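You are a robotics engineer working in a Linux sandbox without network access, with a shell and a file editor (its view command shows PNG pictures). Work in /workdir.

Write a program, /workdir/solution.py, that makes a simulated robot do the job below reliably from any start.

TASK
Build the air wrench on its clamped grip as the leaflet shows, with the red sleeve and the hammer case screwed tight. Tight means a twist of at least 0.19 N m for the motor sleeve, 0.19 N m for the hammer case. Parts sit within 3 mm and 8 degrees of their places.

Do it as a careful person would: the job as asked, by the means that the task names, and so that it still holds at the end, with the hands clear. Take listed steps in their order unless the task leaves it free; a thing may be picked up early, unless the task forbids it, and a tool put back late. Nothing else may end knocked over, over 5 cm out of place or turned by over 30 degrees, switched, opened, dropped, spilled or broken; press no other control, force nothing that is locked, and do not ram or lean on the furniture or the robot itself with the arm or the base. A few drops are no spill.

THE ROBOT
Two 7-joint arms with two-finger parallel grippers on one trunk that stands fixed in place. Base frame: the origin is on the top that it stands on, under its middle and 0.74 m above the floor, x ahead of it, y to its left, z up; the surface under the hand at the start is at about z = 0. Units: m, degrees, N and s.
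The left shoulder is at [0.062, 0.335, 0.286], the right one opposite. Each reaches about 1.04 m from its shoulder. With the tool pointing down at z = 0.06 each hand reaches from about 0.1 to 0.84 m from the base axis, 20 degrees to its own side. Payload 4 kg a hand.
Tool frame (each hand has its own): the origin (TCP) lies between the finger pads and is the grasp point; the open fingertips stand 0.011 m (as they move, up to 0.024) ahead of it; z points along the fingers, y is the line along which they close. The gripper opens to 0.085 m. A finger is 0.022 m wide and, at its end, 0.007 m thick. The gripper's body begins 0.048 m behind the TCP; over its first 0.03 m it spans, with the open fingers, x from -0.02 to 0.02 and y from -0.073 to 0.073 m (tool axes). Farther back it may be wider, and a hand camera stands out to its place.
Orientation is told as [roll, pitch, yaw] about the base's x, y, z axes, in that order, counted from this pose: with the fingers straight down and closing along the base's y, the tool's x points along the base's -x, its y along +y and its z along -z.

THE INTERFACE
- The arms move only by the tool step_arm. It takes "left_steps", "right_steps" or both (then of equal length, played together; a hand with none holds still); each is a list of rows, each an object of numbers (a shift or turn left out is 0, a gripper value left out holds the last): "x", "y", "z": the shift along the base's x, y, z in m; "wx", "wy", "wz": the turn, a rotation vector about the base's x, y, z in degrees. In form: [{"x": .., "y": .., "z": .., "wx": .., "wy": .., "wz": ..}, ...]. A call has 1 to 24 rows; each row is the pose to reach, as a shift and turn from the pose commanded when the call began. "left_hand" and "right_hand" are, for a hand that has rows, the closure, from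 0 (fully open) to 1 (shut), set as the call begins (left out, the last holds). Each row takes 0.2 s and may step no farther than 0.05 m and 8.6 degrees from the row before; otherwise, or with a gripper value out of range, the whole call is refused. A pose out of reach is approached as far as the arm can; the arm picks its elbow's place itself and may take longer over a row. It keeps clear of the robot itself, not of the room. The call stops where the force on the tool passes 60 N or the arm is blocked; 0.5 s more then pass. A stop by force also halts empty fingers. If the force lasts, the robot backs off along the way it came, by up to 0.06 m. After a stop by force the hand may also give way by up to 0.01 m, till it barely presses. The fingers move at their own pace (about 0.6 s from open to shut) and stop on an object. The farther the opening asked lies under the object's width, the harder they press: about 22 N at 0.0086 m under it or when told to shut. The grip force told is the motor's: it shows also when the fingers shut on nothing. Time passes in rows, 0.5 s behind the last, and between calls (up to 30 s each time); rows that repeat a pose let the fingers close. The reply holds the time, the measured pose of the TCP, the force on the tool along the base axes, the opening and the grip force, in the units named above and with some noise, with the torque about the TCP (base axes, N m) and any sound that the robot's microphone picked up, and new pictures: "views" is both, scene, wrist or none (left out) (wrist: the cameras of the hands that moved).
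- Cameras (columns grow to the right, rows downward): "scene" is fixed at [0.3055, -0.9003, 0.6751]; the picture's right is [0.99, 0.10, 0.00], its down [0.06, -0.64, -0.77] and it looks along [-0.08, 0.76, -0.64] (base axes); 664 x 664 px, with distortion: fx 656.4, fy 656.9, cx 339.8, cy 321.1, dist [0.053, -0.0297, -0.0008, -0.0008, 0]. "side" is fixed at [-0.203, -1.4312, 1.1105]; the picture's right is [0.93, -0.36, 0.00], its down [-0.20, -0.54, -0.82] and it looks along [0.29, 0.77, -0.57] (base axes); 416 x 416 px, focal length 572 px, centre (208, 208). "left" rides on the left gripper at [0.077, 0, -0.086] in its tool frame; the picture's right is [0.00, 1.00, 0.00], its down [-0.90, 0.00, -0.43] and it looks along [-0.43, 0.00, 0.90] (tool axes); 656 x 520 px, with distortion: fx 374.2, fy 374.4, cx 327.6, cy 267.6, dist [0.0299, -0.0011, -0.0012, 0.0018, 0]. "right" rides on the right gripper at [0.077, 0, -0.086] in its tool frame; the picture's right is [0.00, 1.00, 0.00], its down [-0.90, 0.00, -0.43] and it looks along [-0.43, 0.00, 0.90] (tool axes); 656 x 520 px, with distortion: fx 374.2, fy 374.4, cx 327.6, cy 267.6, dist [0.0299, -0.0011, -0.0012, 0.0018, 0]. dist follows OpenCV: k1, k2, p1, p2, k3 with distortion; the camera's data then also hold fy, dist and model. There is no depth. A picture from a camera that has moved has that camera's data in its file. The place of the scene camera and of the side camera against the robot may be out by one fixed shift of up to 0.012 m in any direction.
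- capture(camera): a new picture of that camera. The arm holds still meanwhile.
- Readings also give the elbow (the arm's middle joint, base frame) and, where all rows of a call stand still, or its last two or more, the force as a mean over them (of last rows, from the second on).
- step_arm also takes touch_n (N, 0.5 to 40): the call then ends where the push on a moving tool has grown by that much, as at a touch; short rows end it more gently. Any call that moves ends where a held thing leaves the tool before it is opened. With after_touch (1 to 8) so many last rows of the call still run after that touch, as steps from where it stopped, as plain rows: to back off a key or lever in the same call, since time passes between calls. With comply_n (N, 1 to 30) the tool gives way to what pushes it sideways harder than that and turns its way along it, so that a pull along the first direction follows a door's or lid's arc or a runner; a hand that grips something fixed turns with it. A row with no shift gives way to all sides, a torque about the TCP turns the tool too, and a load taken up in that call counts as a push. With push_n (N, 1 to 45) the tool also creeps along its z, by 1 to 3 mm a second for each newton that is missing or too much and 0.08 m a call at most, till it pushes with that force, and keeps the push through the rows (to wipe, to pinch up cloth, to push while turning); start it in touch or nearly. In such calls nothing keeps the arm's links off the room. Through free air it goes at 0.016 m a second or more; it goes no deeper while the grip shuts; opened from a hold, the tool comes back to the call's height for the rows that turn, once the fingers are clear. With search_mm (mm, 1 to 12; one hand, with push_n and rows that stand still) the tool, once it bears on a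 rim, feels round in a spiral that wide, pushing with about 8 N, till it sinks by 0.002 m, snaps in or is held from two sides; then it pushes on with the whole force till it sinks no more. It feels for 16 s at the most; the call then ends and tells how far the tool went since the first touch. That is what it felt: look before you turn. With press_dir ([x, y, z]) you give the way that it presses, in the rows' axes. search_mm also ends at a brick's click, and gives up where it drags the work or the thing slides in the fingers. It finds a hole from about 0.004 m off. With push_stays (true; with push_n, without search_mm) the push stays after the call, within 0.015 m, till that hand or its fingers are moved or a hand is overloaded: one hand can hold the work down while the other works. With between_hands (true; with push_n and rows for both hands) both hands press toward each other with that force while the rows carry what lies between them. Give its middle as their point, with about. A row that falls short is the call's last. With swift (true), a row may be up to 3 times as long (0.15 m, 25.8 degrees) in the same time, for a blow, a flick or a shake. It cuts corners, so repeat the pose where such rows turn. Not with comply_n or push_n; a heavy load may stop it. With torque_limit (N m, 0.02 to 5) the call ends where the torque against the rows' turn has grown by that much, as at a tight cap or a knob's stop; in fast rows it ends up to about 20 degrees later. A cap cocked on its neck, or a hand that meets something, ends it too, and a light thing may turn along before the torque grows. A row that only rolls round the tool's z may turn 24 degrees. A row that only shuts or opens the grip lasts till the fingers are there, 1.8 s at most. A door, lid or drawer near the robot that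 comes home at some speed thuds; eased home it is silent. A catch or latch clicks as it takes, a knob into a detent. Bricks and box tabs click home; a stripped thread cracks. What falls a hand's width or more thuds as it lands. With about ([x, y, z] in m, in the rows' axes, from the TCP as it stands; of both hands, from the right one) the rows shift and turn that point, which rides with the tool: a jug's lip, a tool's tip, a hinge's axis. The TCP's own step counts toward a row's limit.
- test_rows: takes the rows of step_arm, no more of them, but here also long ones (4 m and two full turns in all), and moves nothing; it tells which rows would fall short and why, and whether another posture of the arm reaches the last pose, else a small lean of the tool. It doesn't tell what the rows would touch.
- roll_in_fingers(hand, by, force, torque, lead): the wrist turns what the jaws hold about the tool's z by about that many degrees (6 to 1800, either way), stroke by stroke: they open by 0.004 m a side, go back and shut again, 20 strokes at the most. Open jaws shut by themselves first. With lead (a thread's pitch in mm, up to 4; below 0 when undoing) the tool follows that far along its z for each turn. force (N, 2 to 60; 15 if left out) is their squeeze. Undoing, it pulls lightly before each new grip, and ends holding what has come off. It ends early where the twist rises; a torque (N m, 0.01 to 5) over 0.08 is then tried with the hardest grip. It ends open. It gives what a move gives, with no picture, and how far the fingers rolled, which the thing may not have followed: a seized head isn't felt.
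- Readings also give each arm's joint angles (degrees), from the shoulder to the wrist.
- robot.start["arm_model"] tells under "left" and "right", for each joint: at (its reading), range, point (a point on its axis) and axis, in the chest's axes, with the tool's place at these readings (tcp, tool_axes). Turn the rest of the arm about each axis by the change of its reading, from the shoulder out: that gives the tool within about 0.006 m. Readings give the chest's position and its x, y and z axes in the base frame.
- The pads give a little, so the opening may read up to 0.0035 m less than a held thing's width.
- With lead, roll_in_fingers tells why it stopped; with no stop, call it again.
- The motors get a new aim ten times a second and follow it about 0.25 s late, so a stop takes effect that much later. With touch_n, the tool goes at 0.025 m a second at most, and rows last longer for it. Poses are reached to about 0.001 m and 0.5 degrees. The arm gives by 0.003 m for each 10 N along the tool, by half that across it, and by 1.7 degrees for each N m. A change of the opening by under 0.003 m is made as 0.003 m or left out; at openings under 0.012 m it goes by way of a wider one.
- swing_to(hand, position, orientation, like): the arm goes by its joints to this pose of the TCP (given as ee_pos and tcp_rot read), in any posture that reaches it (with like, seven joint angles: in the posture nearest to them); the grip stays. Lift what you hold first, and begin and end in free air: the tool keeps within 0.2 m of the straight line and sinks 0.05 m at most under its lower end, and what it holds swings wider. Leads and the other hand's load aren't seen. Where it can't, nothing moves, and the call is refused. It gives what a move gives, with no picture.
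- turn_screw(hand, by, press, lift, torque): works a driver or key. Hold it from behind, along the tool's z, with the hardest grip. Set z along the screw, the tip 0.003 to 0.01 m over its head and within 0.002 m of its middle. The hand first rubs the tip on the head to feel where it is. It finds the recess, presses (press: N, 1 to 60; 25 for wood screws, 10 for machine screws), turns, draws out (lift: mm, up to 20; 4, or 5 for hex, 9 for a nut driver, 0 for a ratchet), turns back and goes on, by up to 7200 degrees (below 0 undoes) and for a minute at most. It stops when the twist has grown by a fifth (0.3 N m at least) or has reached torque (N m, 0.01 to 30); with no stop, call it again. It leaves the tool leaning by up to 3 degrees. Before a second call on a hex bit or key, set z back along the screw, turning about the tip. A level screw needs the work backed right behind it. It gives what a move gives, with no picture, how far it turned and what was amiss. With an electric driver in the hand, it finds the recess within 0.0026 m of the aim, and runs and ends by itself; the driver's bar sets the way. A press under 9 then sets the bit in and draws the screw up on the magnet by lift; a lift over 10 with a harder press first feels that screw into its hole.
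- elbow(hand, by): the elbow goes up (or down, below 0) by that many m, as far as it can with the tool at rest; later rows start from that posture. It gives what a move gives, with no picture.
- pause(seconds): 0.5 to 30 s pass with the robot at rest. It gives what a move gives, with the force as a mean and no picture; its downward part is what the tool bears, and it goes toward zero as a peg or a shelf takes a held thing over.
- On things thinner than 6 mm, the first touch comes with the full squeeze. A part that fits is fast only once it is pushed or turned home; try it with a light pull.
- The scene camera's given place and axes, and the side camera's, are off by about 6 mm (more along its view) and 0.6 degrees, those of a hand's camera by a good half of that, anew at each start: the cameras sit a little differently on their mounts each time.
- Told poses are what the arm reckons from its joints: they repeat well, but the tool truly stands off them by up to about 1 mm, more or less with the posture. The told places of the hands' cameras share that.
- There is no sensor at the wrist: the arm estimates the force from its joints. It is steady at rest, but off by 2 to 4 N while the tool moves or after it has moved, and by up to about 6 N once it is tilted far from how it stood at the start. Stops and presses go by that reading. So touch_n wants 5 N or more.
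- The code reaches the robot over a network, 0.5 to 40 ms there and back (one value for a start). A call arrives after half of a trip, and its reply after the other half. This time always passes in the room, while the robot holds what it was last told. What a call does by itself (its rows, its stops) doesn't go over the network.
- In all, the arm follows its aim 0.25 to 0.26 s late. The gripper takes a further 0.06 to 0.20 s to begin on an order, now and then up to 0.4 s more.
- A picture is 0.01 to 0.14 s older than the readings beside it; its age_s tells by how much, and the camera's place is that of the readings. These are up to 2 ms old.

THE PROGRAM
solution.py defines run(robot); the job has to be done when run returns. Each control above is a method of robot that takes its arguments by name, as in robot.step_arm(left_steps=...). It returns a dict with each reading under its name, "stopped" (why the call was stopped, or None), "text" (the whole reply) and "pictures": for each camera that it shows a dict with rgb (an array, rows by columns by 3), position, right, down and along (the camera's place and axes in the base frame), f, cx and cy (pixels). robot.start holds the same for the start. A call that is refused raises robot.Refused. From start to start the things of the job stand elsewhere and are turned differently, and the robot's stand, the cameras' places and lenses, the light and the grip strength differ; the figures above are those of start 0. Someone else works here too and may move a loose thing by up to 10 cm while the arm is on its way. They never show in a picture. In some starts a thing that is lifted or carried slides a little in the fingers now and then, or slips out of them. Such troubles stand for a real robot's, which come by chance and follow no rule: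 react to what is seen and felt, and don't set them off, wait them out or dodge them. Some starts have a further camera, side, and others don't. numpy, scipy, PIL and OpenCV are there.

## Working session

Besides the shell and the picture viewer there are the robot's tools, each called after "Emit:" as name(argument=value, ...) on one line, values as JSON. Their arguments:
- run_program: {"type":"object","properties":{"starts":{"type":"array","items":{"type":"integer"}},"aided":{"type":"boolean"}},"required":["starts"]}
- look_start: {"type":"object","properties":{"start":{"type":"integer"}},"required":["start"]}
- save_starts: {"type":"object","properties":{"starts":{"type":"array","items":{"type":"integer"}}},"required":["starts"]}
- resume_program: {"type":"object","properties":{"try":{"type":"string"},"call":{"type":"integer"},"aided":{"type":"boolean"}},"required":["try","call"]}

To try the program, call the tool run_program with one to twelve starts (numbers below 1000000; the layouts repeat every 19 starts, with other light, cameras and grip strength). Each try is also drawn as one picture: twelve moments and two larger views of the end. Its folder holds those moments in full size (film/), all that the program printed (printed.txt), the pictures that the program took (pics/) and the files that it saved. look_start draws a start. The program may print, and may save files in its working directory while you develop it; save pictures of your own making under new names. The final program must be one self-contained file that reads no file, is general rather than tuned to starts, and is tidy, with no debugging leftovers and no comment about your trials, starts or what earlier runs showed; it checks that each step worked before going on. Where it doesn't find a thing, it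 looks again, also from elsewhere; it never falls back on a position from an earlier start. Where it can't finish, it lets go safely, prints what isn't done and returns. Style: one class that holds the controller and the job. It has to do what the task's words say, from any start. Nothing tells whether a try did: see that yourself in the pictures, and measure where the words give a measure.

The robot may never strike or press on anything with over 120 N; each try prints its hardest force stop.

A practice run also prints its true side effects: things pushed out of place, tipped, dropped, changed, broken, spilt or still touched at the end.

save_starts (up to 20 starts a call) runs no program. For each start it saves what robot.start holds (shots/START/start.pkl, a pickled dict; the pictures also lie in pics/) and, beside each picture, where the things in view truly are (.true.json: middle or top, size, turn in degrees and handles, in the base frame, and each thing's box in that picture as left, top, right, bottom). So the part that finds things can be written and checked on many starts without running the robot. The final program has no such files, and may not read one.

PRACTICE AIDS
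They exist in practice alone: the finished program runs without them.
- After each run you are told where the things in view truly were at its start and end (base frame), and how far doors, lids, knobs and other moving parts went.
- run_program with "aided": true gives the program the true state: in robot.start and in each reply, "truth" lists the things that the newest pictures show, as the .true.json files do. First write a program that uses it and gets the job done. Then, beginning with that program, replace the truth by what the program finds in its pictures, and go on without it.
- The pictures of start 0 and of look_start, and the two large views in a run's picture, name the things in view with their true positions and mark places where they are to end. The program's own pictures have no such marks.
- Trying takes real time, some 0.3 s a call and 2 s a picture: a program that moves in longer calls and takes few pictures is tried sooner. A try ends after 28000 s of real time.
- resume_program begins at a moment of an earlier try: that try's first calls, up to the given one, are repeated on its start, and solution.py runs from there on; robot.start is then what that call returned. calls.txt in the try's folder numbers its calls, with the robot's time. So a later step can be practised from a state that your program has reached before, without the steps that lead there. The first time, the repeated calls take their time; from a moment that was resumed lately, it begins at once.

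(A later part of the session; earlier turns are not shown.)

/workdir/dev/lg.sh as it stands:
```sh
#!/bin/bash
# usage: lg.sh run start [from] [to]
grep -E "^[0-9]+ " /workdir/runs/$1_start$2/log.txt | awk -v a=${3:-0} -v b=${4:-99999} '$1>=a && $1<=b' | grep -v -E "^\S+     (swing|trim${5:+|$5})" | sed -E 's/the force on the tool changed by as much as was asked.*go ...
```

```bash
cd /workdir/dev; ./lg.sh 017 1005 60 520 | grep -v "    look" | head -60; echo; ./lg.sh 017 1010 1500 1800 | grep -v "    look" | cut -c1-170 | head -60
```

```text
64 calibrated right [201.9 -24.6 0.5] [-0.1 -0.0 9.0] 0.21
88 calibrated left [202.5 -24.8 0.9] [-0.0 0.0 8.9] 0.24
88 glare 0.00 0.00
88 stock []
88 PICK bearing 0.00 [48.2 90.6 4.4] right 28.00 [10.0 15.0] 5.52 41.00 [420.0 -60.0 4.4]
108   seen bearing 0.42 [0.2 -0.9] 
110   at [-0.0 0.1 -0.3] False False
112   shut 27.60 [-0.2 0.1 0.2] [0.4 0.1 0.1]
127   held 0.40 1
132   down True [-0.4 0.3 -0.7] [0.5 0.0 1.4]
133 PICK bearing 0.00 [420.0 -60.0 4.4] right 28.00 [190.0 0.0] 0.89 41.00 None
147   seen bearing 0.38 [0.2 0.5] 
149   at [0.4 0.2 0.1] False False
150   shut 27.60 [0.2 -0.2 -0.0] [1.3 -0.1 0.6]
159   sight 0.69 [-0.2 -0.0] 
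159   held 0.39 1
164   in True 36.94 want 36.50 [-0.3 0.4] [2.2 -1.1 0.7]
169   check 0.40 0.00 else 0.28 4.00 colour True
169 PICK bronze plate 0.00 [88.0 -133.1 5.4] left 52.00 [0.0 0.0 -8.0] 2.18 65.00 None
181   seen bronze plate 0.49 [0.5 -0.0] [0.0 0.0 -0.4]
181   wider bronze plate 0.49 [0.5 0.0] [0.0 0.0 -0.4]
183   at [-0.3 0.4 -0.3] False False
185   shut 52.00 [-0.0 -0.7 0.1] [1.0 -0.2 -1.4]
188 DRILL bronze plate
191 LOST bronze plate 0.00 [67.3 -164.0 123.2]
191 MISHAP the bronze plate is not in the fingers
193 SEEK ['bronze plate'] [67.3 -164.0]
218   FOUND bronze plate 0.60 0.68274355 [87.9 -132.9 5.4] 0.00
218 PICK bronze plate 0.00 [87.9 -132.9 5.4] left 52.00 [0.0 0.0 -8.0] 2.19 65.00 None
233   seen bronze plate 0.48 [0.2 -0.0] [0.0 0.0 -0.3]
233   wider bronze plate 0.48 [0.2 -0.1] [0.0 0.0 -0.3]
235   at [-0.0 0.2 -0.4] False False
237   shut 52.00 [0.2 -0.0 -0.3] [0.7 0.3 0.1]
242   sight 0.76 [-0.2 -0.1] 
242   held 0.37 1
247   in True 103.36 want 40.50 [0.2 -0.4] [0.4 0.3 -3.8]
258   search 57.02 it sank and bears again, or is held from two sides and): it sank and bears again, or is held from two sides; the commanded pose is now the measured one
258   in True 57.02 want 40.50 [-3.5 -2.3] [0.3 -1.5 -3.2]
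276   search 56.38 None sition: [0.0002, 0.0, 0.2858]
278   in True 56.58 want 40.50 [-6.1 -2.6] [0.2 -0.5 -2.7]
294   search 54.90 None hest position: [0.0002, 0.0, 0.2858]
296   in True 55.71 want 40.50 [-5.9 -1.8] [-1.7 -0.3 -1.4]
313   search 55.52 None hest position: [0.0002, 0.0, 0.2858]
318   sight 0.75 [-0.2 0.1] 
318   watch 8.86 0.17
318   DETOUR
321   UNCLEAR right [323.0 -520.0 464.0] [104.8 -80.9 244.2] 0.28
332   DETOUR
335   UNCLEAR right [104.8 -80.9 524.2] [323.0 -520.0 314.0] 0.15
345   sight 0.67 [-0.4 -1.4 0.4] 
345   held 0.10 2
345   SLID 0.43 [-0.9 0.1 -0.4] [0.3 -38.3 1.0]
345 MISHAP the bronze plate sits awry in the fingers
355   held 0.06 1
355   SLID 0.31 [-4.9 -0.1 0.7] [-0.0 -4.9 -1.0]
359   down True [-0.0 -0.1 0.6] [2.2 0.1 0.4]
362 MISHAP the bronze plate can't be reached
369 SEEK ['bronze plate'] [400.0 340.0]
387   FOUND bronze plate 0.40 0.81791854 [400.9 339.8 25.3] 90.02
387 PICK cage 0.00 [129.7 28.3 21.2] right 44.00 [230.0 0.0] 0.47 57.00 [460.0 -420.0 21.2]

1503   seen case 0.34 [0.6 0.6] [-0.0 0.0 -0.6]
1503   wider case 0.34 [0.6 0.5] [-0.0 0.0 -0.7]
1503   wider case 0.34 [0.6 0.6] [-0.0 0.0 -0.6]
1510   at [-1.5 1.7 -2.6] True False
1511   shut 54.40 [0.1 -0.5 -3.3] [-1.0 -4.3 -1.0]
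1514 REFUSED it found no way there; nothing moved [-34.7 19.9 -0.7 137.5 -2.0 53.8 -108.9] [28.6 16.6 0.0 126.6 -15.0 41.6 123.1]
1529   held 0.30 1
1533   down True [-0.6 0.5 -0.1] [-2.8 -0.5 -0.6]
1536 PICK case 94.20 [280.0 -140.0 27.7] left 54.70 [240.0 -50.0] 10.85 67.70 [240.0 -140.0 40.0]
1548   seen case 0.40 [-0.3 -0.3] [0.0 -0.0 -0.1]
1552   at [0.1 -0.2 -0.4] False False
1554   shut 54.80 [0.1 -0.4 -0.2] [0.0 -0.1 1.9]
1557 REFUSED it found no way there; nothing moved [83.5 31.0 2.9 128.3 -61.7 -29.5 25.3] [39.8 30.3 0.0 90.1 -50.7 78.2 -60.2]
1557 REFUSED it found no way there; nothing moved [83.5 31.0 2.9 128.3 -61.7 -29.5 25.3] [61.6 30.6 1.4 109.2 -56.2 24.4 -17.4]
1567   held 0.41 1
1572   down True [0.1 -0.6 0.1] [2.0 0.0 -1.1]
1575 PICK case 0.00 [240.0 -140.0 40.0] left 54.70 [130.0 0.0] 0.01 67.70 None
1579   seen case 0.36 [-0.2 0.6] 
1583   at [0.3 -0.3] False False
1585   shut 54.40 [-0.4 0.2 -0.1] [1.4 -0.8 -0.3]
1591   sight 0.61 [0.6 -0.3] 
1591   held 0.32 1
1603   in True 113.45 want 111.50 [-0.2 -0.4] [1.2 -0.2 1.3]
1666   screw 165.20 None 950.00 []
1701   screw 164.90 the twist at the wrist rose to the torque asked for 181.00 []
```

```bash
cd /workdir; wc -l src/*.py solution.py; cat src/00_base.py src/10_shapes.py
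```

```text
   175 src/00_base.py
    97 src/10_shapes.py
   136 src/12_kinds.py
    64 src/14_maps.py
    34 src/16_steps.py
   255 src/20_class.py
   196 src/30_vision.py
   250 src/32_find.py
   221 src/40_plan.py
   600 src/50_job.py
  2028 solution.py
  4056 total
"""Builds the air wrench on its clamped grip, part by part, as the leaflet shows.

The hand cameras are calibrated on the grip, every part is found and measured by
fitting its edges, and each step is looked at before the next one begins.
Shapes are written in millimetres; everything else is in m, degrees and N.
"""
import math
from itertools import product
from types import SimpleNamespace

import cv2
import numpy as np
from numpy.linalg import inv, norm
from scipy.spatial.transform import Rotation

MM = 0.001
X, Y, Z = np.eye(3)
DOWN = np.diag([-1.0, 1.0, -1.0])
HANDS = ("left", "right")
TIGHT = 0.3  # N m; the job asks for 0.19
RACK = 0.0165  # the height of the wooden racks


def record(**fields):
    """Named fields; a record is equal only to itself."""
    return SimpleNamespace(identity=object(), **fields)


def other_than(hand):
    return HANDS[hand == "left"]


# ---------------------------------------------------------------- geometry

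def unit(v):
    return v / (norm(v, axis=-1, keepdims=True) + 1e-12)


def turn(axis, degrees):
    return Rotation.from_rotvec(np.multiply.outer(np.radians(degrees), axis)).as_matrix()


def rotvec(R):
    return Rotation.from_matrix(R).as_rotvec(degrees=True)


def frame(p=(0, 0, 0), R=np.eye(3)):
    T = np.zeros(np.broadcast_shapes(np.shape(p)[:-1], np.shape(R)[:-2]) + (4, 4))
    T[..., :3, :3], T[..., :3, 3], T[..., 3, 3] = R, p, 1
    return T


def spin(degrees):
    return frame(R=turn(Z, degrees))


def shifted(T, by):
    return frame(T[..., :3, 3] + by, T[..., :3, :3])


def turned(T, R, about):
    """The pose turned by R about a point."""
    return frame(about, R) @ frame(-np.asarray(about)) @ T


def apply(T, points):
    origin = T[:3, 3] if T.ndim == 2 else T[:, None, :3, 3]
    return np.asarray(points, float) @ np.swapaxes(T[..., :3, :3], -1, -2) + origin


def wrap(degrees, period=360):
    return (degrees + period / 2) % period - period / 2


def bearing_of(v):
    return math.degrees(math.atan2(v[1], v[0]))


def corners(low, high):
    return np.array([[x, y, z] for x in (low[0], high[0]) for y in (low[1], high[1])
                     for z in (low[2], high[2])], float)


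def box_skin(low, high, step):
    """Points all over the outside of a box."""
    ticks = [np.linspace(a, b, math.ceil((b - a) / step) + 1) for a, b in zip(low, high)]
    points = np.stack(np.meshgrid(*ticks), -1).reshape(-1, 3)
    return points[((points == low) | (points == high)).any(1)] * MM


def ring(radius, z, x=0, y=0, oval=(1, 1)):
    """Edge samples (point, tangent) of a level circle or oval."""
    rx, ry = radius * np.array(oval)
    count = int(np.clip(rx * 2.6, 14, 60))
    a = (np.arange(count) + 0.5) * 2 * np.pi / count
    c, s = np.cos(a), np.sin(a)
    return np.c_[(x + rx * c) * MM, (y + ry * s) * MM, 0 * a + z * MM, -s, c, 0 * a]


def line(a, b, count=None):
    """Edge samples (point, tangent) of a straight edge."""
    a, b = np.array(a, float), np.array(b, float)
    count = count or int(np.clip(norm(b - a) / 2, 3, 24))
    along = (np.arange(count) + 0.5) / count
    return np.c_[(a + np.outer(along, b - a)) * MM, np.tile(unit(b - a), (count, 1))]


def tube(outer, bottom, top, inner=0, x=0, y=0):
    return outer, bottom, top, inner, x, y


def flanks(body, eye):
    """The two straight outlines of a tube as seen from a point."""
    radius, bottom, top, _, x, y = body
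    to_eye = eye[:2] / MM - [x, y]
    half = math.acos(min(1.0, radius / (norm(to_eye) + 1e-9)))
    feet = [(x + radius * math.cos(a), y + radius * math.sin(a))
            for a in math.atan2(to_eye[1], to_eye[0]) + np.array([-half, half])]
    return np.vstack([line((*foot, bottom), (*foot, top)) for foot in feet])


def hidden(tubes, points, eye):
    """Which points lie behind one of the tubes."""
    if not len(tubes):
        return np.zeros(len(points), bool)
    outer, bottom, top, inner, x, y = np.array(tubes, float).T * MM
    skin = 0.3 * MM
    ray = eye - points
    rise = np.where(abs(ray[:, 2:]) < 1e-9, 1e-9, ray[:, 2:])
    a, b = (bottom + skin - points[:, 2:]) / rise, (top - skin - points[:, 2:]) / rise
    enter, leave = np.maximum(np.minimum(a, b), 0), np.minimum(np.maximum(a, b), 1)
    px, py = points[:, :1] - x, points[:, 1:2] - y

    def radius(t):
        return np.hypot(px + t * ray[:, :1], py + t * ray[:, 1:2])

    flat = (ray[:, :2] ** 2).sum(1, keepdims=True) + 1e-12
    nearest = np.clip(-(px * ray[:, :1] + py * ray[:, 1:2]) / flat, enter, leave)
    in_wall = (inner == 0) | (np.maximum(radius(enter), radius(leave)) > inner + skin)
    return ((enter < leave) & (radius(nearest) < outer - skin) & in_wall).any(1)


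def inside(tubes, points):
    """Which points lie within the outer wall of one of the tubes."""
    x, y, z = np.moveaxis(points / MM, -1, 0)
    return np.any([(np.hypot(x - a, y - b) < outer) & (z > bottom) & (z < top)
                   for outer, bottom, top, _, a, b in tubes], 0)


def sample(image, uv, mode=cv2.INTER_LINEAR):
    uv = np.asarray(uv, np.float32)
    return cv2.remap(image, uv[..., 0], uv[..., 1], mode)


def pixel_shifts(span):
    steps = np.arange(-span, span + 1)
    return np.stack(np.meshgrid(steps, steps), -1).reshape(-1, 1, 2)


def robust_step(J, residual, weight, state, scale):
    """One reweighted least-squares step; the parameters have unit priors about -state."""
    step = np.zeros(J.shape[1])
    for _ in range(5):
        w = weight / (1 + ((residual - J @ step) / scale) ** 2)
        step = np.linalg.solve(J.T @ (J * w[:, None]) + np.eye(len(step)),
                               J.T @ (w * residual) - state)
    return step


def twisted(T, twist):
    """The pose moved by a shift and a turn about its own origin, both in base axes."""
    return frame(T[:3, 3] + twist[:3],
                 Rotation.from_rotvec(twist[3:6], degrees=True).as_matrix() @ T[:3, :3])


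# ------------------------------------------------------------------ shapes

def shape(tubes, edges, sides=None, **facts):
    """A body for the cameras: tubes that hide, fixed edges, and tubes with straight outlines."""
    return record(tubes=tubes, edges=np.vstack(edges),
                  sides=tubes if sides is None else sides, **facts)


def skin(tubes):
    """Points all over the outside of some tubes."""
    points = []
    for outer, bottom, top, _, x, y in tubes:
        rings = [(outer, z) for z in np.linspace(bottom, top, int((top - bottom) / 1.4) + 2)]
        rings += [(r, z) for r in np.arange(0.3, outer, 1.4) for z in (bottom, top)]
        for r, z in rings:
            a = np.linspace(0, 2 * np.pi, int(4.5 * r) + 4)
            points.append(np.c_[x + r * np.cos(a), y + r * np.sin(a), 0 * a + z])
    return np.vstack(points) * MM


def fingertip(width):
    """How far the fingertips stand ahead of the TCP at this opening."""
    return 0.0109 + 0.94 * (math.sqrt(0.05715 ** 2 - (width / 2 - 0.0049) ** 2) - 0.043)


def finger_hulls(width):
    """Convex pieces of the gripper that its own camera sees, in the tool frame."""
    tip, gap = fingertip(width), width / 2
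    hulls = [corners((-0.02, -0.042, -0.08), (0.02, 0.042, -0.048))]
    for side in ([1, 1, 1], [1, -1, 1]):
        link = np.vstack([corners((-0.015, gap + 0.005, tip - 0.052), (0.015, gap + 0.032, tip - 0.042)),
                          corners((-0.02, 0.005, -0.09), (0.02, 0.072, -0.07))])
        hulls += [corners((-0.011, gap, tip - 0.038), (0.011, gap + 0.0075, tip)) * side,
                  corners((-0.011, gap, tip - 0.045), (0.011, gap + 0.0135, tip - 0.007)) * side,
                  link * side]
    return hulls


def finger_skin(opening, width):
    """Points on both fingers while they close from an opening to a width, in the tool frame."""
    gap, tip = opening / 2 / MM, fingertip(width) / MM
    finger = np.vstack([box_skin((-11, gap - 2, tip - 14), (11, gap + 7.5, tip), 4),
                        box_skin((-11, gap + 4, tip - 40), (11, gap + 13.5, tip - 7), 6),
                        box_skin((-15, gap + 5, tip - 55), (15, gap + 32, tip - 39), 8),
                        box_skin((-20, gap - 2, tip - 54), (20, gap + 14, tip - 42), 8)])
    return np.vstack([finger, finger * [1, -1, 1]])


def hand_skin():
    """Points on the palm, the cameras and the wrist, in the tool frame."""
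    a = np.radians(np.arange(0, 360, 20))
    rings = [np.c_[r * np.cos(a), r * np.sin(a), 0 * a - back] * MM
             for r, backs in ((38, range(103, 170, 15)), (48, range(170, 360, 20))) for back in backs]
    return np.vstack(rings + [box_skin(low, high, 14) for low, high in (
        ((-20, -42, -103), (20, 42, -48)), ((-20, -72, -90), (20, 72, -62)), ((40, -15, -116), (97, 15, -80)),
        ((35, -45, -170), (82, 45, -137)), ((-56, -18, -122), (-33, 18, -83)))])


def grip_shape():
    """The clamped grip: x along the handle, z from the bench."""
    tubes = [tube(29.9, 0, 32), tube(25.3, 0, 36), tube(25.3, 36, 40.5, 15.4)]
    tubes += [tube(2, 40, 100, 0, 0, y) for y in (-24, 24)]
    tubes += [tube(17, 0, 33, 0, x) for x in range(42, 120, 12)]
    tubes += [tube(10, 0, 38, 0, 96, y) for y in (-23, -8, 8, 23)]
    edges = [ring(29.9, 32.1), ring(25.33, 40.5), ring(15.38, 40.5), line((-40, -35, 6), (-40, 35, 6))]
    for side in (-1, 1):
        edges += [ring(5.2, 8, -32, 37 * side), ring(5.2, 8, 136, 37 * side), ring(6.1, 39.6, 96, 23 * side),
                  line((-35, 45.8 * side, 6), (125, 45.8 * side, 6))]
    tops = [np.mgrid[x0:x1:1.4, y0:y1:1.4, z:z + 1].reshape(3, -1).T * MM for x0, x1, y0, y1, z in (
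        (-41, 145, -46, 47, 6), (25, 135, -17, 18, 38), (85, 107, -31, 32, 44))]
    bolts = [tube(5.2, 6, 12, 0, x, y) for x in (-32, 136) for y in (-37, 37)]
    inlet = [tube(7, 12, 27, 0, x) for x in range(135, 158, 7)]
    return shape(tubes, edges, [tube(1.94, 42, 93, 0, 0, y) for y in (-24, 24)],
                 skin=np.vstack([skin(tubes + bolts + inlet), *tops]))


def pad_shape(side):
    """The light side face of an open finger pad, with spots that are light and dark, in the tool frame."""
    edges = [line((11, y * side, -24), (11, y * side, 7)) for y in (44.35, 49.45)]
    edges += [line((11, 44.8 * side, z), (11, 49 * side, z), 12) for z in (-25.86, 8.4)]

    def spots(ys, top, end):
        sides = [line((11, y * side, -24), (11, y * side, top)) for y in ys]
        return np.vstack(sides + [line((11, 45 * side, end), (11, 49 * side, end), 8)])[:, :3]

    return shape([], edges, light=spots((45, 48.8), 6, -25.2), dark=spots((43.7, 50.2), -2, -26.6))


GRIP, PADS, HAND_SKIN = grip_shape(), (pad_shape(-1), pad_shape(1)), hand_skin()

# The robot's own stand as balls (x, y, z, radius): the trunk with its foot, and the two arms' bases.
STAND = np.array([[0, 0, z, 0.045 if z < 0.09 else 0.025] for z in np.arange(0.02, 0.9, 0.03)]
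                 + [[0.06, y, z, 0.047] for y in (-0.33, 0.33) for z in np.arange(0.02, 0.3, 0.03)])


# ------------------------------------------------------------------- parts
```

```bash
cd /workdir; cat src/12_kinds.py src/14_maps.py src/16_steps.py
```

```text
def notches(z):
    edges = []
    for side in (-1, 1):
        edges += [line((22.3 * side, y, z), (25.3 * side, y, z), 5) for y in (-2.35, 2.35)]
        edges.append(line((21.6 * side, -1.8, z), (21.6 * side, 1.8, z), 5))
    return edges


def slots(z):
    pair = np.vstack([line((9, y, z), (18, y, z), 6) for y in (-2.2, 2.2)])
    return [np.c_[pair[:, :3] @ R.T, pair[:, 3:] @ R.T] for R in turn(Z, np.arange(0, 360, 60))]


def lugs(z):
    """The outline of the anvil's hub with its two round lugs."""
    hub, lug = ring(12.7, z), ring(6.8, z, 13.6)
    lug = lug[lug[:, 0] > 0.0126]
    return [hub[abs(hub[:, 0]) < 0.0102], lug, lug * [-1, 1, 1, -1, 1, 1]]


def block(x, y, bottom, top):
    """The twelve edges of a box, given by its least and greatest x and y."""
    edges = [line((a, b, bottom), (a, b, top)) for a in x for b in y]
    for z in (bottom, top):
        edges += [line((x[0], b, z), (x[1], b, z), 6) for b in y]
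        edges += [line((a, y[0], z), (a, y[1], z), 4) for a in x]
    return edges


def standing(material, level, outer, inner=0, tilt=0):
    """A way to stand, and the coloured ring (its level and radii) that gives it away from above."""
    return record(material=material, tilt=tilt, R=turn(Y, tilt), level=level * MM, ring=(outer, inner))


def lying(material, tilt=90, roll=90):
    """A way to lie or lean, by the angle of the part's axis from the vertical."""
    return record(material=material, tilt=tilt, R=turn(Y, tilt) @ turn(Z, roll), level=None, ring=None)


def hold(width, level, depth, azimuths=range(0, 360, 10), sides=(0, -8, 8), endwise=False):
    """A place to grip a part: its width and level there, and how far the fingertips pass that.

    It lists the grasps by azimuth, by pitch (the tool's angle to the part's axis) and by the shift along the pads.
    """
    pitches = (90,) if endwise else (0, 15, 30, 35, 40, 45, 50, 55, 65, 75, 90, 105, 120, 130, 135, 145, 165, 180)
    grasps = np.array(list(product(azimuths, {wrap(side * pitch) for pitch in pitches for side in (1, -1)}, sides)))
    return record(width=width * MM, centre=Z * level * MM, depth=depth * MM, grasps=grasps,
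                  R=turn(Z, grasps[:, 0]) @ turn(X if endwise else Y, grasps[:, 1]) @ DOWN)


def kind(name, tubes, edges, ways, holds, sides=slice(None), period=0, usual=1, reversible=False, rolls=True):
    """A sort of part. Its frame has z along its axis, from the end that goes in first.

    ways are the ways in which it rests, the usual ones first. It is built in by the first of its holds.
    period is the turn after which it looks the same (0: any).
    """
    points, height = skin(tubes), max(t[2] for t in tubes) * MM
    material = " ".join(way.material for way in ways)
    leanings = [lying(material, tilt, roll) for tilt in range(13, 90 if reversible else 180, 13)
                for roll in (90, 0)[:2 - rolls] if all(abs(tilt - way.tilt) > 8 for way in ways)]
    for way in ways + leanings:
        way.T = frame(R=way.R) @ frame(-Z * height / 2)
        way.T = shifted(way.T, -Z * apply(way.T, points)[:, 2].min())
        way.level = way.level or apply(way.T, Z * height / 2)[2] + 0.002
    return shape(tubes, edges, tubes[sides], name=name, ways=ways, usual=ways[:usual], leanings=leanings, holds=holds,
                 period=period, reversible=reversible, rolls=rolls, skin=points, height=height,
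                 radius=norm(points[:, :2], axis=1).max())


def plate(name, material, pocket_up):
    flat, hollow = (0, 12) if pocket_up else (12, 0)
    tubes = [tube(25.9, *sorted((flat, 6)), 6.5), tube(25.9, *sorted((6, hollow)), 14.4)]
    edges = [ring(25.8, 11.9), ring(25.8, 0.1), ring(7.25, flat), ring(15.3, hollow), ring(6.4, 6)]
    ways = [standing(material, 12, 25, 16), standing(material, 12, 25, 16, 180), lying(material)]
    return kind(name, tubes, edges + notches(12) + notches(0), ways, [hold(52, 7, 4.5)], period=180)


STEEL = "grey wall"  # it may mirror the wall
BEARING = kind(
    "bearing", [tube(13.9, 0, 10, 6.2)],
    [ring(r, z) for z in (0, 10) for r in (11.78, 8.16)] + [ring(r, z) for z in (0.5, 9.5) for r in (13.75, 6.5)],
    [standing("red wall brown", 10, 12, 8), lying(STEEL)], [hold(28, 8, 3), hold(28, 5, 3)], reversible=True)
BRONZE, ALLOY = plate("bronze plate", "brass wood", False), plate("alloy plate", STEEL, True)
ROTOR = kind(
    "rotor", [tube(5.9, 0, 12.5), tube(18.9, 12.5, 52.3), tube(5.9, 52.3, 82)],
    [ring(18.9, 12.8), ring(18.9, 52.3), ring(4.7, 82.3), ring(5, 0)] + slots(52.3) + slots(12.5),
    [standing(STEEL, 52, 18), lying(STEEL)], [hold(12, 66, 8), hold(38, 38, 9)], period=60)
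CYLINDER = kind(
    "cylinder", [tube(25.9, 0, 40, 20.5)],
    [ring(25.85, z) for z in (0.1, 39.9)] + [ring(1, z, oval=(20.3, 22)) for z in (0, 40)] + notches(40) + notches(0),
    [standing(STEEL, 40, 26, 21), lying(STEEL)], [hold(52, 25, 8)], period=180, reversible=True)
VANE = kind(
    "vane", [tube(1.5, 0, 40, 0, x) for x in (-4, -2, 0, 2, 4)], block((-5.5, 5.5), (-1.5, 1.5), 0, 40),
    [standing("brown red", 40, 3), lying("brown red"), lying("brown red", roll=0)],
    [hold(3, 34, 5, (0, 180), (-4.5, 4.5)), hold(11, 31, 5, (90, 270)), hold(40, 20, 3, (90, 270), endwise=True)],
    sides=slice(0), period=180, reversible=True, rolls=False)
SLEEVE = kind(
    "sleeve", [tube(30, 0, 82, 27)], [ring(r, z) for z in (0, 82) for r in (29.95, 27.4)],
    [lying("red"), standing("red", 82, 30, 26), standing("red", 82, 30, 26, 180)],
    [hold(60, 60, 9), hold(60, 41, 7)], usual=2, reversible=True)
CAGE = kind(
    "cage", [tube(21.95, 0, 22, 6), tube(21.95, 22, 43.6, 9.45)],
    [ring(21.9, 43.5), ring(21.9, 0.3), ring(9.45, 43.6), ring(5.9, 22), ring(6.5, 0)]
    + [ring(4.42, 43.6, x) for x in (-15.55, 15.55)],
    [standing(STEEL, 44, 21, 10), standing(STEEL, 44, 21, 8, 180), lying(STEEL)],
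    [hold(44, 28, 8), hold(44, 18, 8)], period=180)
PIN = kind(
    "pin", [tube(3.9, 0, 29.3)], [ring(3.25, 29.3), ring(3.9, 0.6)], [standing(STEEL, 29, 3.2), lying(STEEL)],
    [hold(8, 23, 5), hold(8, 27, 2.5), hold(29.5, 14.6, 3, endwise=True)], reversible=True)
BUSH = kind(
    "bush", [tube(8.8, 0, 12, 4.5)], [ring(r, z) for z in (0.2, 11.8) for r in (8.72, 4.6)],
    [standing("brass wood", 12, 8.5, 4.5), lying("brass wood")],
    [hold(18, 9, 3.5), hold(12, 6, 7, endwise=True)], reversible=True)
SPRING = kind(
    "spring", [tube(8.3, 0, 18, 6.5)], [ring(r, z) for z in (0.5, 18) for r in (8.3, 6.5)],
    [standing(STEEL, 17, 8, 5.5), lying(STEEL)], [hold(16.6, 14, 4), hold(18, 9, 7, endwise=True)], reversible=True)
ANVIL = kind(
    "anvil", [tube(3.9, 0, 27.3), tube(10, 37, 66.4), tube(6.8, 27.3, 37, 0, 13.6), tube(6.8, 27.3, 37, 0, -13.6),
              tube(12.7, 27.3, 37), tube(6.3, 66.4, 81.4)],
    [ring(3.3, 1), ring(10, 37), ring(10, 66.4)] + lugs(27.3) + lugs(37) + block((-6.1, 6.1), (-6.1, 6.1), 66.4, 81.4),
    [lying(STEEL, 96.4), standing(STEEL, 37, 12, 0, 180)],
    [hold(20, 55, 5), hold(7.8, 13, 6), hold(12.7, 76, 5, range(0, 360, 90))],
    sides=slice(4), period=180)
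CASE = kind(
    "case",
    [tube(26.1, 0, 7.9, 24), tube(29.8, 7.9, 13, 24), tube(27.45, 20, 53, 24), tube(15.6, 63.9, 81.3, 10.5),
     tube(28.6, 13, 20, 24), tube(26, 53, 57.5, 10.5), tube(24.1, 57.5, 60.7, 10.5), tube(15.6, 60.7, 64, 10.5)],
    [ring(24.15, 0), ring(29.8, 7.9), ring(24.1, 60.7), ring(15.6, 63.9), ring(15.55, 80), ring(13, 81.3),
     ring(10.55, 80.5)],
    [lying(STEEL, 94.2), standing(STEEL, 62, 26), standing(STEEL, 78, 27, 22, 180)],
    [hold(54.7, 46, 9), hold(55, 32, 7)], sides=slice(4), usual=2)
KINDS = (SLEEVE, BRONZE, CASE, ROTOR, CYLINDER, CAGE, ALLOY, ANVIL, BEARING, BUSH, VANE, SPRING, PIN)

# Materials by their colour against the bench: log(red / green), log(blue / green).
MATERIALS = {"bench": (0.0, 0.0), "grey": (0.19, 0.14), "blue": (0.02, 0.3), "brass": (0.42, -0.52),
             "wood": (0.42, -0.25), "brown": (0.66, -0.22), "red": (0.7, 0.02), "wall": (0.42, 0.15)}


# -------------------------------------------------------------------- maps

CELL = 2 * MM
MAP_ORIGIN = np.array([-0.128, -0.8])
MAP_SHAPE = (512, 800)


def cells_of(points):
    cells = np.round((points[..., :2] - MAP_ORIGIN) / CELL).astype(int).clip(0, np.array(MAP_SHAPE) - 1)
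    return cells[..., 0], cells[..., 1]


def relief(*clouds):
    """A map with the height of the highest point in each cell."""
    heights = np.zeros(MAP_SHAPE, np.float32)
    for points in clouds:
        np.maximum.at(heights, cells_of(points), points[:, 2])
    return heights


def grown(layer, by):
    size = 2 * round(by / CELL) + 1
    layer = layer.astype(np.uint8) if layer.dtype == bool else layer
    return cv2.dilate(layer, cv2.getStructuringElement(cv2.MORPH_ELLIPSE, (size, size)))


def opened(mask, radius):
    """The mask without what is too narrow for a disc of this radius."""
    return grown(1 - grown(mask == 0, radius), radius)


def loose_part(sort, T, **facts):
    """A part at rest. laid_out: the robot put it there; sure: its ends, though they look alike, are told apart."""
    return record(**{"sort": sort, "T": T, "failures": [], "laid_out": False, "sure": False, **facts})


def end_for_end(sort, T):
    return T @ frame(Z * sort.height, turn(Y, 180))


def middle_of(part):
    return apply(part.T, Z * part.sort.height / 2)


def upright(part):
    return abs(part.T[2, 2]) > 0.995


def points_of(part):
    return apply(part.T, part.sort.skin)


def overlap(part, other):
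    """Whether two parts would take up the same piece of the bench."""
    a, b = (set(zip(*cells_of(points_of(p)[::3]))) for p in (part, other))
    return len(a & b) > 0.2 * min(len(a), len(b))


def around(point, radius):
    """The cells of the map that lie this near to a point."""
    row, column = (int(index) for index in cells_of(np.asarray(point)))
    return cv2.circle(np.zeros(MAP_SHAPE, np.uint8), (column, row), round(radius / CELL), 1, -1)


# ------------------------------------------------------------- the leaflet

def step(sort, z, entry, host, yaw=0, at=(0, 0), free=None, across=90, outside=0, pitches=(0,), lead=0, rides=False):
    """One part's seat in the grip's frame, and the way in.

    From the level entry on it may touch something; at the level free it is let go to slide home, or screwed.
    host is the earlier step that it is lined up with; if it rides on that, it turns with it.
    across bounds the angle between the jaws' travel and the handle, outside keeps the tool off the axis,
    and lead is the pitch of its thread.
    """
    return record(sort=sort, seat=frame(np.array([*at, z]) * MM, turn(Z, yaw)), entry=entry * MM, host=host,
                  free=(free or z) * MM, bears=bool(lead or not free), across=across, outside=outside * MM,
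                  pitches=pitches, lead=lead, rides=rides, done=False)


def leaflet():
    bearing = step(BEARING, 36.5, 40.5, None, across=20)
    bronze = step(BRONZE, 40.5, 101, None, 90, across=20)
    rotor = step(ROTOR, 40.3, 52.5, bronze)
    cylinder = step(CYLINDER, 52.5, 101, rotor, 90, across=50)
    vanes = [step(VANE, 52.5, 92.5, rotor, yaw, 14.4 * turn(Z, yaw)[:2, 0], free=74, outside=18, rides=True)
             for yaw in range(0, 360, 60)]
    alloy = step(ALLOY, 92.5, 122.5, rotor, 90, across=50)
    upper = step(BEARING, 98.5, 122.5, alloy, free=100.5)
    sleeve = step(SLEEVE, 32.5, 105, alloy, free=37, lead=1.5)
    cage = step(CAGE, 108.5, 122.5, upper, 90)
    pins = [step(PIN, 123, 152.5, cage, at=(0, y), free=136, rides=True) for y in (-15.55, 15.55)]
    bush = step(BUSH, 122.5, 152.5, cage, free=148)
    spring = step(SPRING, 134.5, 152.5, cage, free=143.5)
    anvil = step(ANVIL, 125.5, 153, cage, 90, pitches=(40, 45, 50, 55))
    case = step(CASE, 106.5, 207, cage, free=111.5, lead=1.5)
    return [bearing, bronze, rotor, cylinder, *vanes, alloy, upper, sleeve, cage, *pins, bush, spring, anvil, case]
```

```bash
cd /workdir; cat src/20_class.py
```

```text
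class Builder:
    """The controller and the job. InterruptedError ends one attempt, RuntimeError the whole job."""

    def __init__(self, robot):
        self.robot, self.state = robot, robot.start
        self.arm = {hand: self.read_arm(hand) for hand in HANDS}
        self.aim = {hand: self.pose(hand) for hand in HANDS}
        self.told = {hand: inv(self.pose(hand)) @ self.told_camera(robot.start["pictures"][hand]) for hand in HANDS}
        self.mount = dict(self.told)
        self.dazzled = None
        self.bench = -0.0006
        self.room = np.zeros(MAP_SHAPE, np.float32)
        self.wood = np.zeros(MAP_SHAPE, np.uint8)
        self.clips = np.zeros((0, 3))
        self.grip = {}
        self.parts = []
        self.steps = leaflet()
        self.held = None
        self.rest = {"left": self.station(0.4, 0.26), "right": self.station(0.4, -0.52)}
        self.parked = set()
        self.trail = None
        self.traces = {}
        self.phantoms = []

    def log(self, *words):  #D
        def show(w):  #D
            if isinstance(w, np.ndarray): return "[" + " ".join("%.1f" % x for x in w.ravel()) + "]"  #D
            return "%.2f" % w if isinstance(w, float) else str(w)  #D
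        with open("log.txt", "a") as f: print("%.0f" % self.state["time"], *map(show, words), file=f)  #D
  #D
    # ------------------------------------------------------------ the arms

    def pose(self, hand):
        R = Rotation.from_euler("xyz", self.state[hand + "_tcp_rot"], degrees=True).as_matrix()
        return frame(self.state[hand + "_ee_pos"], R @ DOWN)

    def width(self, hand):
        return self.state[hand + "_gripper_width"]

    def joints(self, hand):
        return np.array([self.state[hand + "_joint angles"]])

    def read_arm(self, hand):
        model = self.state["arm_model"][hand]
        arm = record(at=np.array(model["at"]), range=np.array(model["range"]), axes=unit(np.array(model["axis"])),
                     points=np.vstack([model["point"], model["tcp"]]) + self.state["chest position"],
                     tool=np.array(model["tool_axes"]).T)
        points, axes, tool = (value[0] for value in self.chain(arm, np.zeros((1, 7))))
        arm.signs, arm.upright = np.round(axes.sum(1)), tool[:3, :3]
        arm.shoulder, arm.lengths = np.r_[points[0, :2], points[1, 2]], np.diff(points[1::2, 2])
        return arm

    @staticmethod
    def chain(arm, joints):
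        """The joints' places and axes and the tool's pose, for rows of joint angles."""
        R, points, axes = np.tile(np.eye(3), (len(joints), 1, 1)), [np.tile(arm.points[0], (len(joints), 1))], []
        for j, axis in enumerate(arm.axes):
            axes.append(R @ axis)
            R = R @ turn(axis, joints[:, j] - arm.at[j])
            points.append(points[-1] + R @ (arm.points[j + 1] - arm.points[j]))
        return np.stack(points, 1), np.stack(axes, 1), frame(points[-1], R @ arm.tool)

    def postures(self, hand, tools):
        """Joint angles with the elbow up for these tool poses, and the degrees left to the nearest limit."""
        arm = self.arm[hand]
        upper, fore, wrist = arm.lengths
        reach = tools[:, :3, 3] - wrist * tools[:, :3, 2] - arm.shoulder
        length = norm(reach, axis=1)
        bend = np.arccos(np.clip((length ** 2 - upper ** 2 - fore ** 2) / (2 * upper * fore), -1, 1))
        lean = np.arccos(reach[:, 2] / length) - np.arctan2(fore * np.sin(bend), upper + fore * np.cos(bend))
        heading, lean, bend = np.degrees([np.arctan2(reach[:, 1], reach[:, 0]), lean, bend])
        M = np.swapaxes(turn(Z, heading) @ turn(Y, lean + bend), 1, 2) @ tools[:, :3, :3] @ arm.upright.T
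        hand_joints = np.degrees(np.c_[np.arctan2(M[:, 1, 2], M[:, 0, 2]), np.arccos(np.clip(M[:, 2, 2], -1, 1)),
                                       np.arctan2(M[:, 2, 1], -M[:, 2, 0])])
        flipped = abs(hand_joints[:, 0]) > 110
        hand_joints[flipped] = hand_joints[flipped] * [1, -1, 1] + [180, 0, 180]
        joints = wrap(np.c_[heading, lean, 0 * lean, bend, hand_joints] * arm.signs)
        spare = np.minimum(joints - arm.range[:, 0], arm.range[:, 1] - joints) * [1, 1, 1, 2, 1, 1, 0.6]
        return joints, np.minimum(spare.min(1), bend - 20)

    def links(self, hand, joints):
        """Points along the arm from above the shoulder to the palm, for rows of joint angles."""
        points = self.chain(self.arm[hand], joints)[0]
        return np.stack([points[:, j] + share * (points[:, j + 2] - points[:, j])
                         for j, shares in ((1, (0.4, 0.55, 0.7, 0.85)), (3, (0, 0.2, 0.4, 0.6, 0.8)),
                                           (5, (0, 0.2, 0.4, 0.6, 0.8))) for share in shares], 1)

    def distance_to(self, hand, points):
        """How far points are from the middle line of an arm as it stands."""
        arm = np.vstack([self.links(hand, self.joints(hand))[0], self.pose(hand)[:3, 3]])
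        return norm(points[..., None, :] - arm, axis=-1).min(-1)

    # --------------------------------------------------------------- moving

    @staticmethod
    def between(A, B, stride):
        shift, twist = B[:3, 3] - A[:3, 3], rotvec(B[:3, :3] @ A[:3, :3].T)
        count = max(1, math.ceil(norm(shift) / stride), math.ceil(norm(twist) / 8))
        return [twisted(A, np.r_[shift, twist] * (k + 1) / count) for k in range(count)]

    def rows(self, hand, poses):
        A = self.aim[hand]
        return [dict(zip(("x", "y", "z", "wx", "wy", "wz"),
                         map(float, np.r_[T[:3, 3] - A[:3, 3], rotvec(T[:3, :3] @ A[:3, :3].T)]))) for T in poses]

    def move(self, hand, goal, stride=0.04, opening=None, **options):
        """Goes straight to a pose, by so much a row; whether a touch ended it early."""
        poses = self.between(self.aim[hand], goal, stride)
        if opening is not None:
            options[hand + "_hand"] = float(np.clip(1 - opening / 0.085, 0, 1))
        for first in range(0, len(poses), 24):
            start, part = self.aim[hand], poses[first:first + 24]
            self.state = self.robot.step_arm(**{hand + "_steps": self.rows(hand, part)}, **options)
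            if self.state["stopped"] and "on the row's line" in self.state["text"]:
                way = part[-1][:3, 3] - start[:3, 3]
                share = (self.pose(hand)[:3, 3] - start[:3, 3]) @ way / (way @ way + 1e-12)
                self.aim[hand] = shifted(part[-1], (np.clip(share, 0, 1) - 1) * way)
                self.check_hold()
                return True
            self.check_arrival(hand, part[-1])
        return False

    def check_arrival(self, hand, goal):
        stopped, here = self.state["stopped"], self.pose(hand)
        short = norm(here[:3, 3] - goal[:3, 3]) > 0.008 or norm(rotvec(here[:3, :3] @ goal[:3, :3].T)) > 3
        self.aim[hand] = here if stopped or short else goal
        self.parked.discard(hand)
        if stopped or short: self.log("STOP", hand, (stopped or "")[:90], (here[:3, 3] - goal[:3, 3]) / MM, here[:3, 3] / MM, "" if stopped else self.state["text"][-400:])  #D
        self.check_hold()
        if stopped or short:
            raise InterruptedError(f"the {hand} arm was held up")

    def check_hold(self):
        """Gives the held part up as lost when the fingers no longer stand as wide as it is."""
        held = self.held
        if held and not -min(0.005, 0.7 * held.hold.width) < self.width(held.hand) - held.hold.width < 0.0025:
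            self.held, self.trail = None, apply(self.pose(held.hand) @ held.T, Z * held.sort.height / 2)
            self.log("LOST", held.sort.name, self.width(held.hand) / MM, self.trail / MM)  #D
            raise InterruptedError(f"the {held.sort.name} is not in the fingers")

    def nudge(self, hand, by, **options):
        return self.move(hand, shifted(self.aim[hand], by), **options)

    def trim(self, hand, goal, within):
        """Corrects the aim till the tool reads this near to the goal across the vertical."""
        for _ in range(3):
            miss = (goal[:3, 3] - self.pose(hand)[:3, 3]) * [1, 1, 0]
            self.log("    trim", miss[:2] / MM, rotvec(goal[:3, :3] @ self.pose(hand)[:3, :3].T))  #D
            if norm(miss) < within:
                break
            self.nudge(hand, miss)

    def swing(self, hand, goal, joints=None, splits=3):
        """Goes to a pose by the joints; a swing that is refused is made in halves."""
        joints = self.postures(hand, goal[None])[0] if joints is None else joints
        orientation = Rotation.from_matrix(goal[:3, :3] @ DOWN).as_euler("xyz", degrees=True)
        before, t0 = self.joints(hand), self.state["time"]  #D
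        try:
            self.state = self.robot.swing_to(hand=hand, position=goal[:3, 3].tolist(),
                                             orientation=orientation.tolist(), like=joints[0].tolist())
        except self.robot.Refused as refusal:
            self.log("REFUSED", refusal, self.joints(hand), joints)  #D
            if not splits:
                raise InterruptedError(f"the {hand} arm finds no way") from refusal
            middle = (self.joints(hand) + joints) / 2
            self.swing(hand, self.chain(self.arm[hand], middle)[2][0], middle, splits - 1)
            self.swing(hand, goal, joints, splits - 1)
        else:
            self.log("    swing", hand, abs(self.joints(hand) - before).max(), self.state["time"] - t0, self.joints(hand), abs(self.joints(hand) - joints).max())  #D
            self.check_arrival(hand, goal)

    def route(self, hand, goal):
        """By how much both ends of a swing are best raised, and whether it then clears all that is known."""
        start, idle = self.aim[hand], other_than(hand)
        points = [finger_skin(self.width(hand), self.width(hand))[::3], HAND_SKIN[::2]]
        if self.held and self.held.hand == hand:
            points.append(apply(self.held.T, self.held.sort.skin[::9]))
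        heights = self.heights()
        tall = heights * (heights > 0.31)
        ceiling = np.maximum(grown(heights - tall, 0.02).clip(0.04, None) + 0.02, grown(tall, 0.004))
        drift = self.joints(hand) - self.postures(hand, start[None])[0]
        options = []
        for lifts in sorted(product((0, 0.03, 0.06, 0.1, 0.15, 0.21, 0.28), repeat=2), key=sum):
            joints, spare = self.postures(hand, shifted(np.array([start, goal]), np.outer(lifts, Z)))
            path = np.linspace(joints[0] + drift[0], joints[1], 40)
            swept = apply(self.chain(self.arm[hand], path)[2], np.vstack(points))
            fouls = (swept[..., 2] < ceiling[cells_of(swept)]).sum() + 1e6 * (spare[np.array(lifts) > 0] < 5).sum()
            if idle not in self.parked:
                fouls += 6 * (self.distance_to(idle, swept[::2, ::3]) < 0.1).sum()
            if not fouls:
                return *lifts, True
            options.append((fouls + 100 * sum(lifts), lifts))
        return *min(options)[1], False

    def hop(self, hand, goal):
        """Goes up as far as needed, and swings to above a pose."""
        for again in (False, True):
            first, last, clear = self.route(hand, goal)
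            if not first or again and not clear:
                break
            self.nudge(hand, Z * first, stride=0.025)
        if not clear: self.log("  UNCLEAR", hand, self.aim[hand][:3, 3] / MM, goal[:3, 3] / MM, last)  #D
        self.swing(hand, shifted(goal, Z * last))

    def cross(self, hand, goal, opening=None):
        """Goes up, across and down to a pose; by way of the open bench where the direct way isn't clear."""
        if not self.route(hand, goal)[2]:
            self.log("  DETOUR")  #D
            idle_near = other_than(hand) not in self.parked
            y = 0.45 * (self.arm[hand].shoulder[1] + goal[1, 3]) / 2
            self.hop(hand, self.rest[hand] if idle_near else self.station(0.42, y, 0.38))
        self.hop(hand, goal)
        if self.aim[hand][2, 3] > goal[2, 3] + 0.002 or opening:
            self.move(hand, goal, 0.025, opening)

    def travel(self, hand, goal, opening=None):
        self.park(other_than(hand))
        self.cross(hand, goal, opening)

    @staticmethod
    def station(x, y, z=0.4, pitch=0):
        """The tool's pose that puts its camera at this place."""
        return frame([x, y, z], turn(Y, pitch) @ turn(Z, 180) @ DOWN) @ frame([-0.077, 0, 0.086])

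    def park(self, hand):
        if hand not in self.parked:
            self.cross(hand, self.rest[hand])
            self.parked.add(hand)

    def look(self, hand):
        reply = self.robot.capture(camera=hand)
        self.state = {**self.state, **reply}
        idle = other_than(hand)
        arm = self.links(idle, self.joints(idle))[0]
        view = self.make_view(reply["pictures"][hand], hand, self.pose(hand), self.width(hand),
                              np.vstack([STAND, np.c_[arm, np.full(len(arm), 0.06)]]))
        for hull in finger_hulls(self.width(idle))[1:] * (idle not in self.parked):
            self.blank(view, view.clear, apply(self.pose(idle), hull))
        self.save(view)  #D
        return view

    def save(self, view):  #D
        import pickle  #D
        self.shots = getattr(self, "shots", 0) + 1  #D
        self.log("    look", self.shots)  #D
        keep = {k: getattr(view, k) for k in ("hand", "tool", "width", "focal", "centre", "dist")}  #D
        with open("views.pkl", "ab") as f:  #D
            pickle.dump(dict(keep, n=self.shots, truth=self.state.get('truth'), mount=dict(self.mount), grip=dict(self.grip), bench=self.bench,  #D
                             held=self.held and (self.held.sort.name, self.held.T, self.pose(self.held.hand), self.held.hand),  #D
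                             parts=[(p.sort.name, '', p.T) for p in self.parts], room=self.shots == 15 and (self.room, self.wood),  #D
                             stack=[(s.sort.name, s.seat) for s in self.steps if s.done],  #D
                             jpg=cv2.imencode(".jpg", view.soft, [1, 97, cv2.IMWRITE_JPEG_SAMPLING_FACTOR, cv2.IMWRITE_JPEG_SAMPLING_FACTOR_444])[1]), f)  #D
  #D
```

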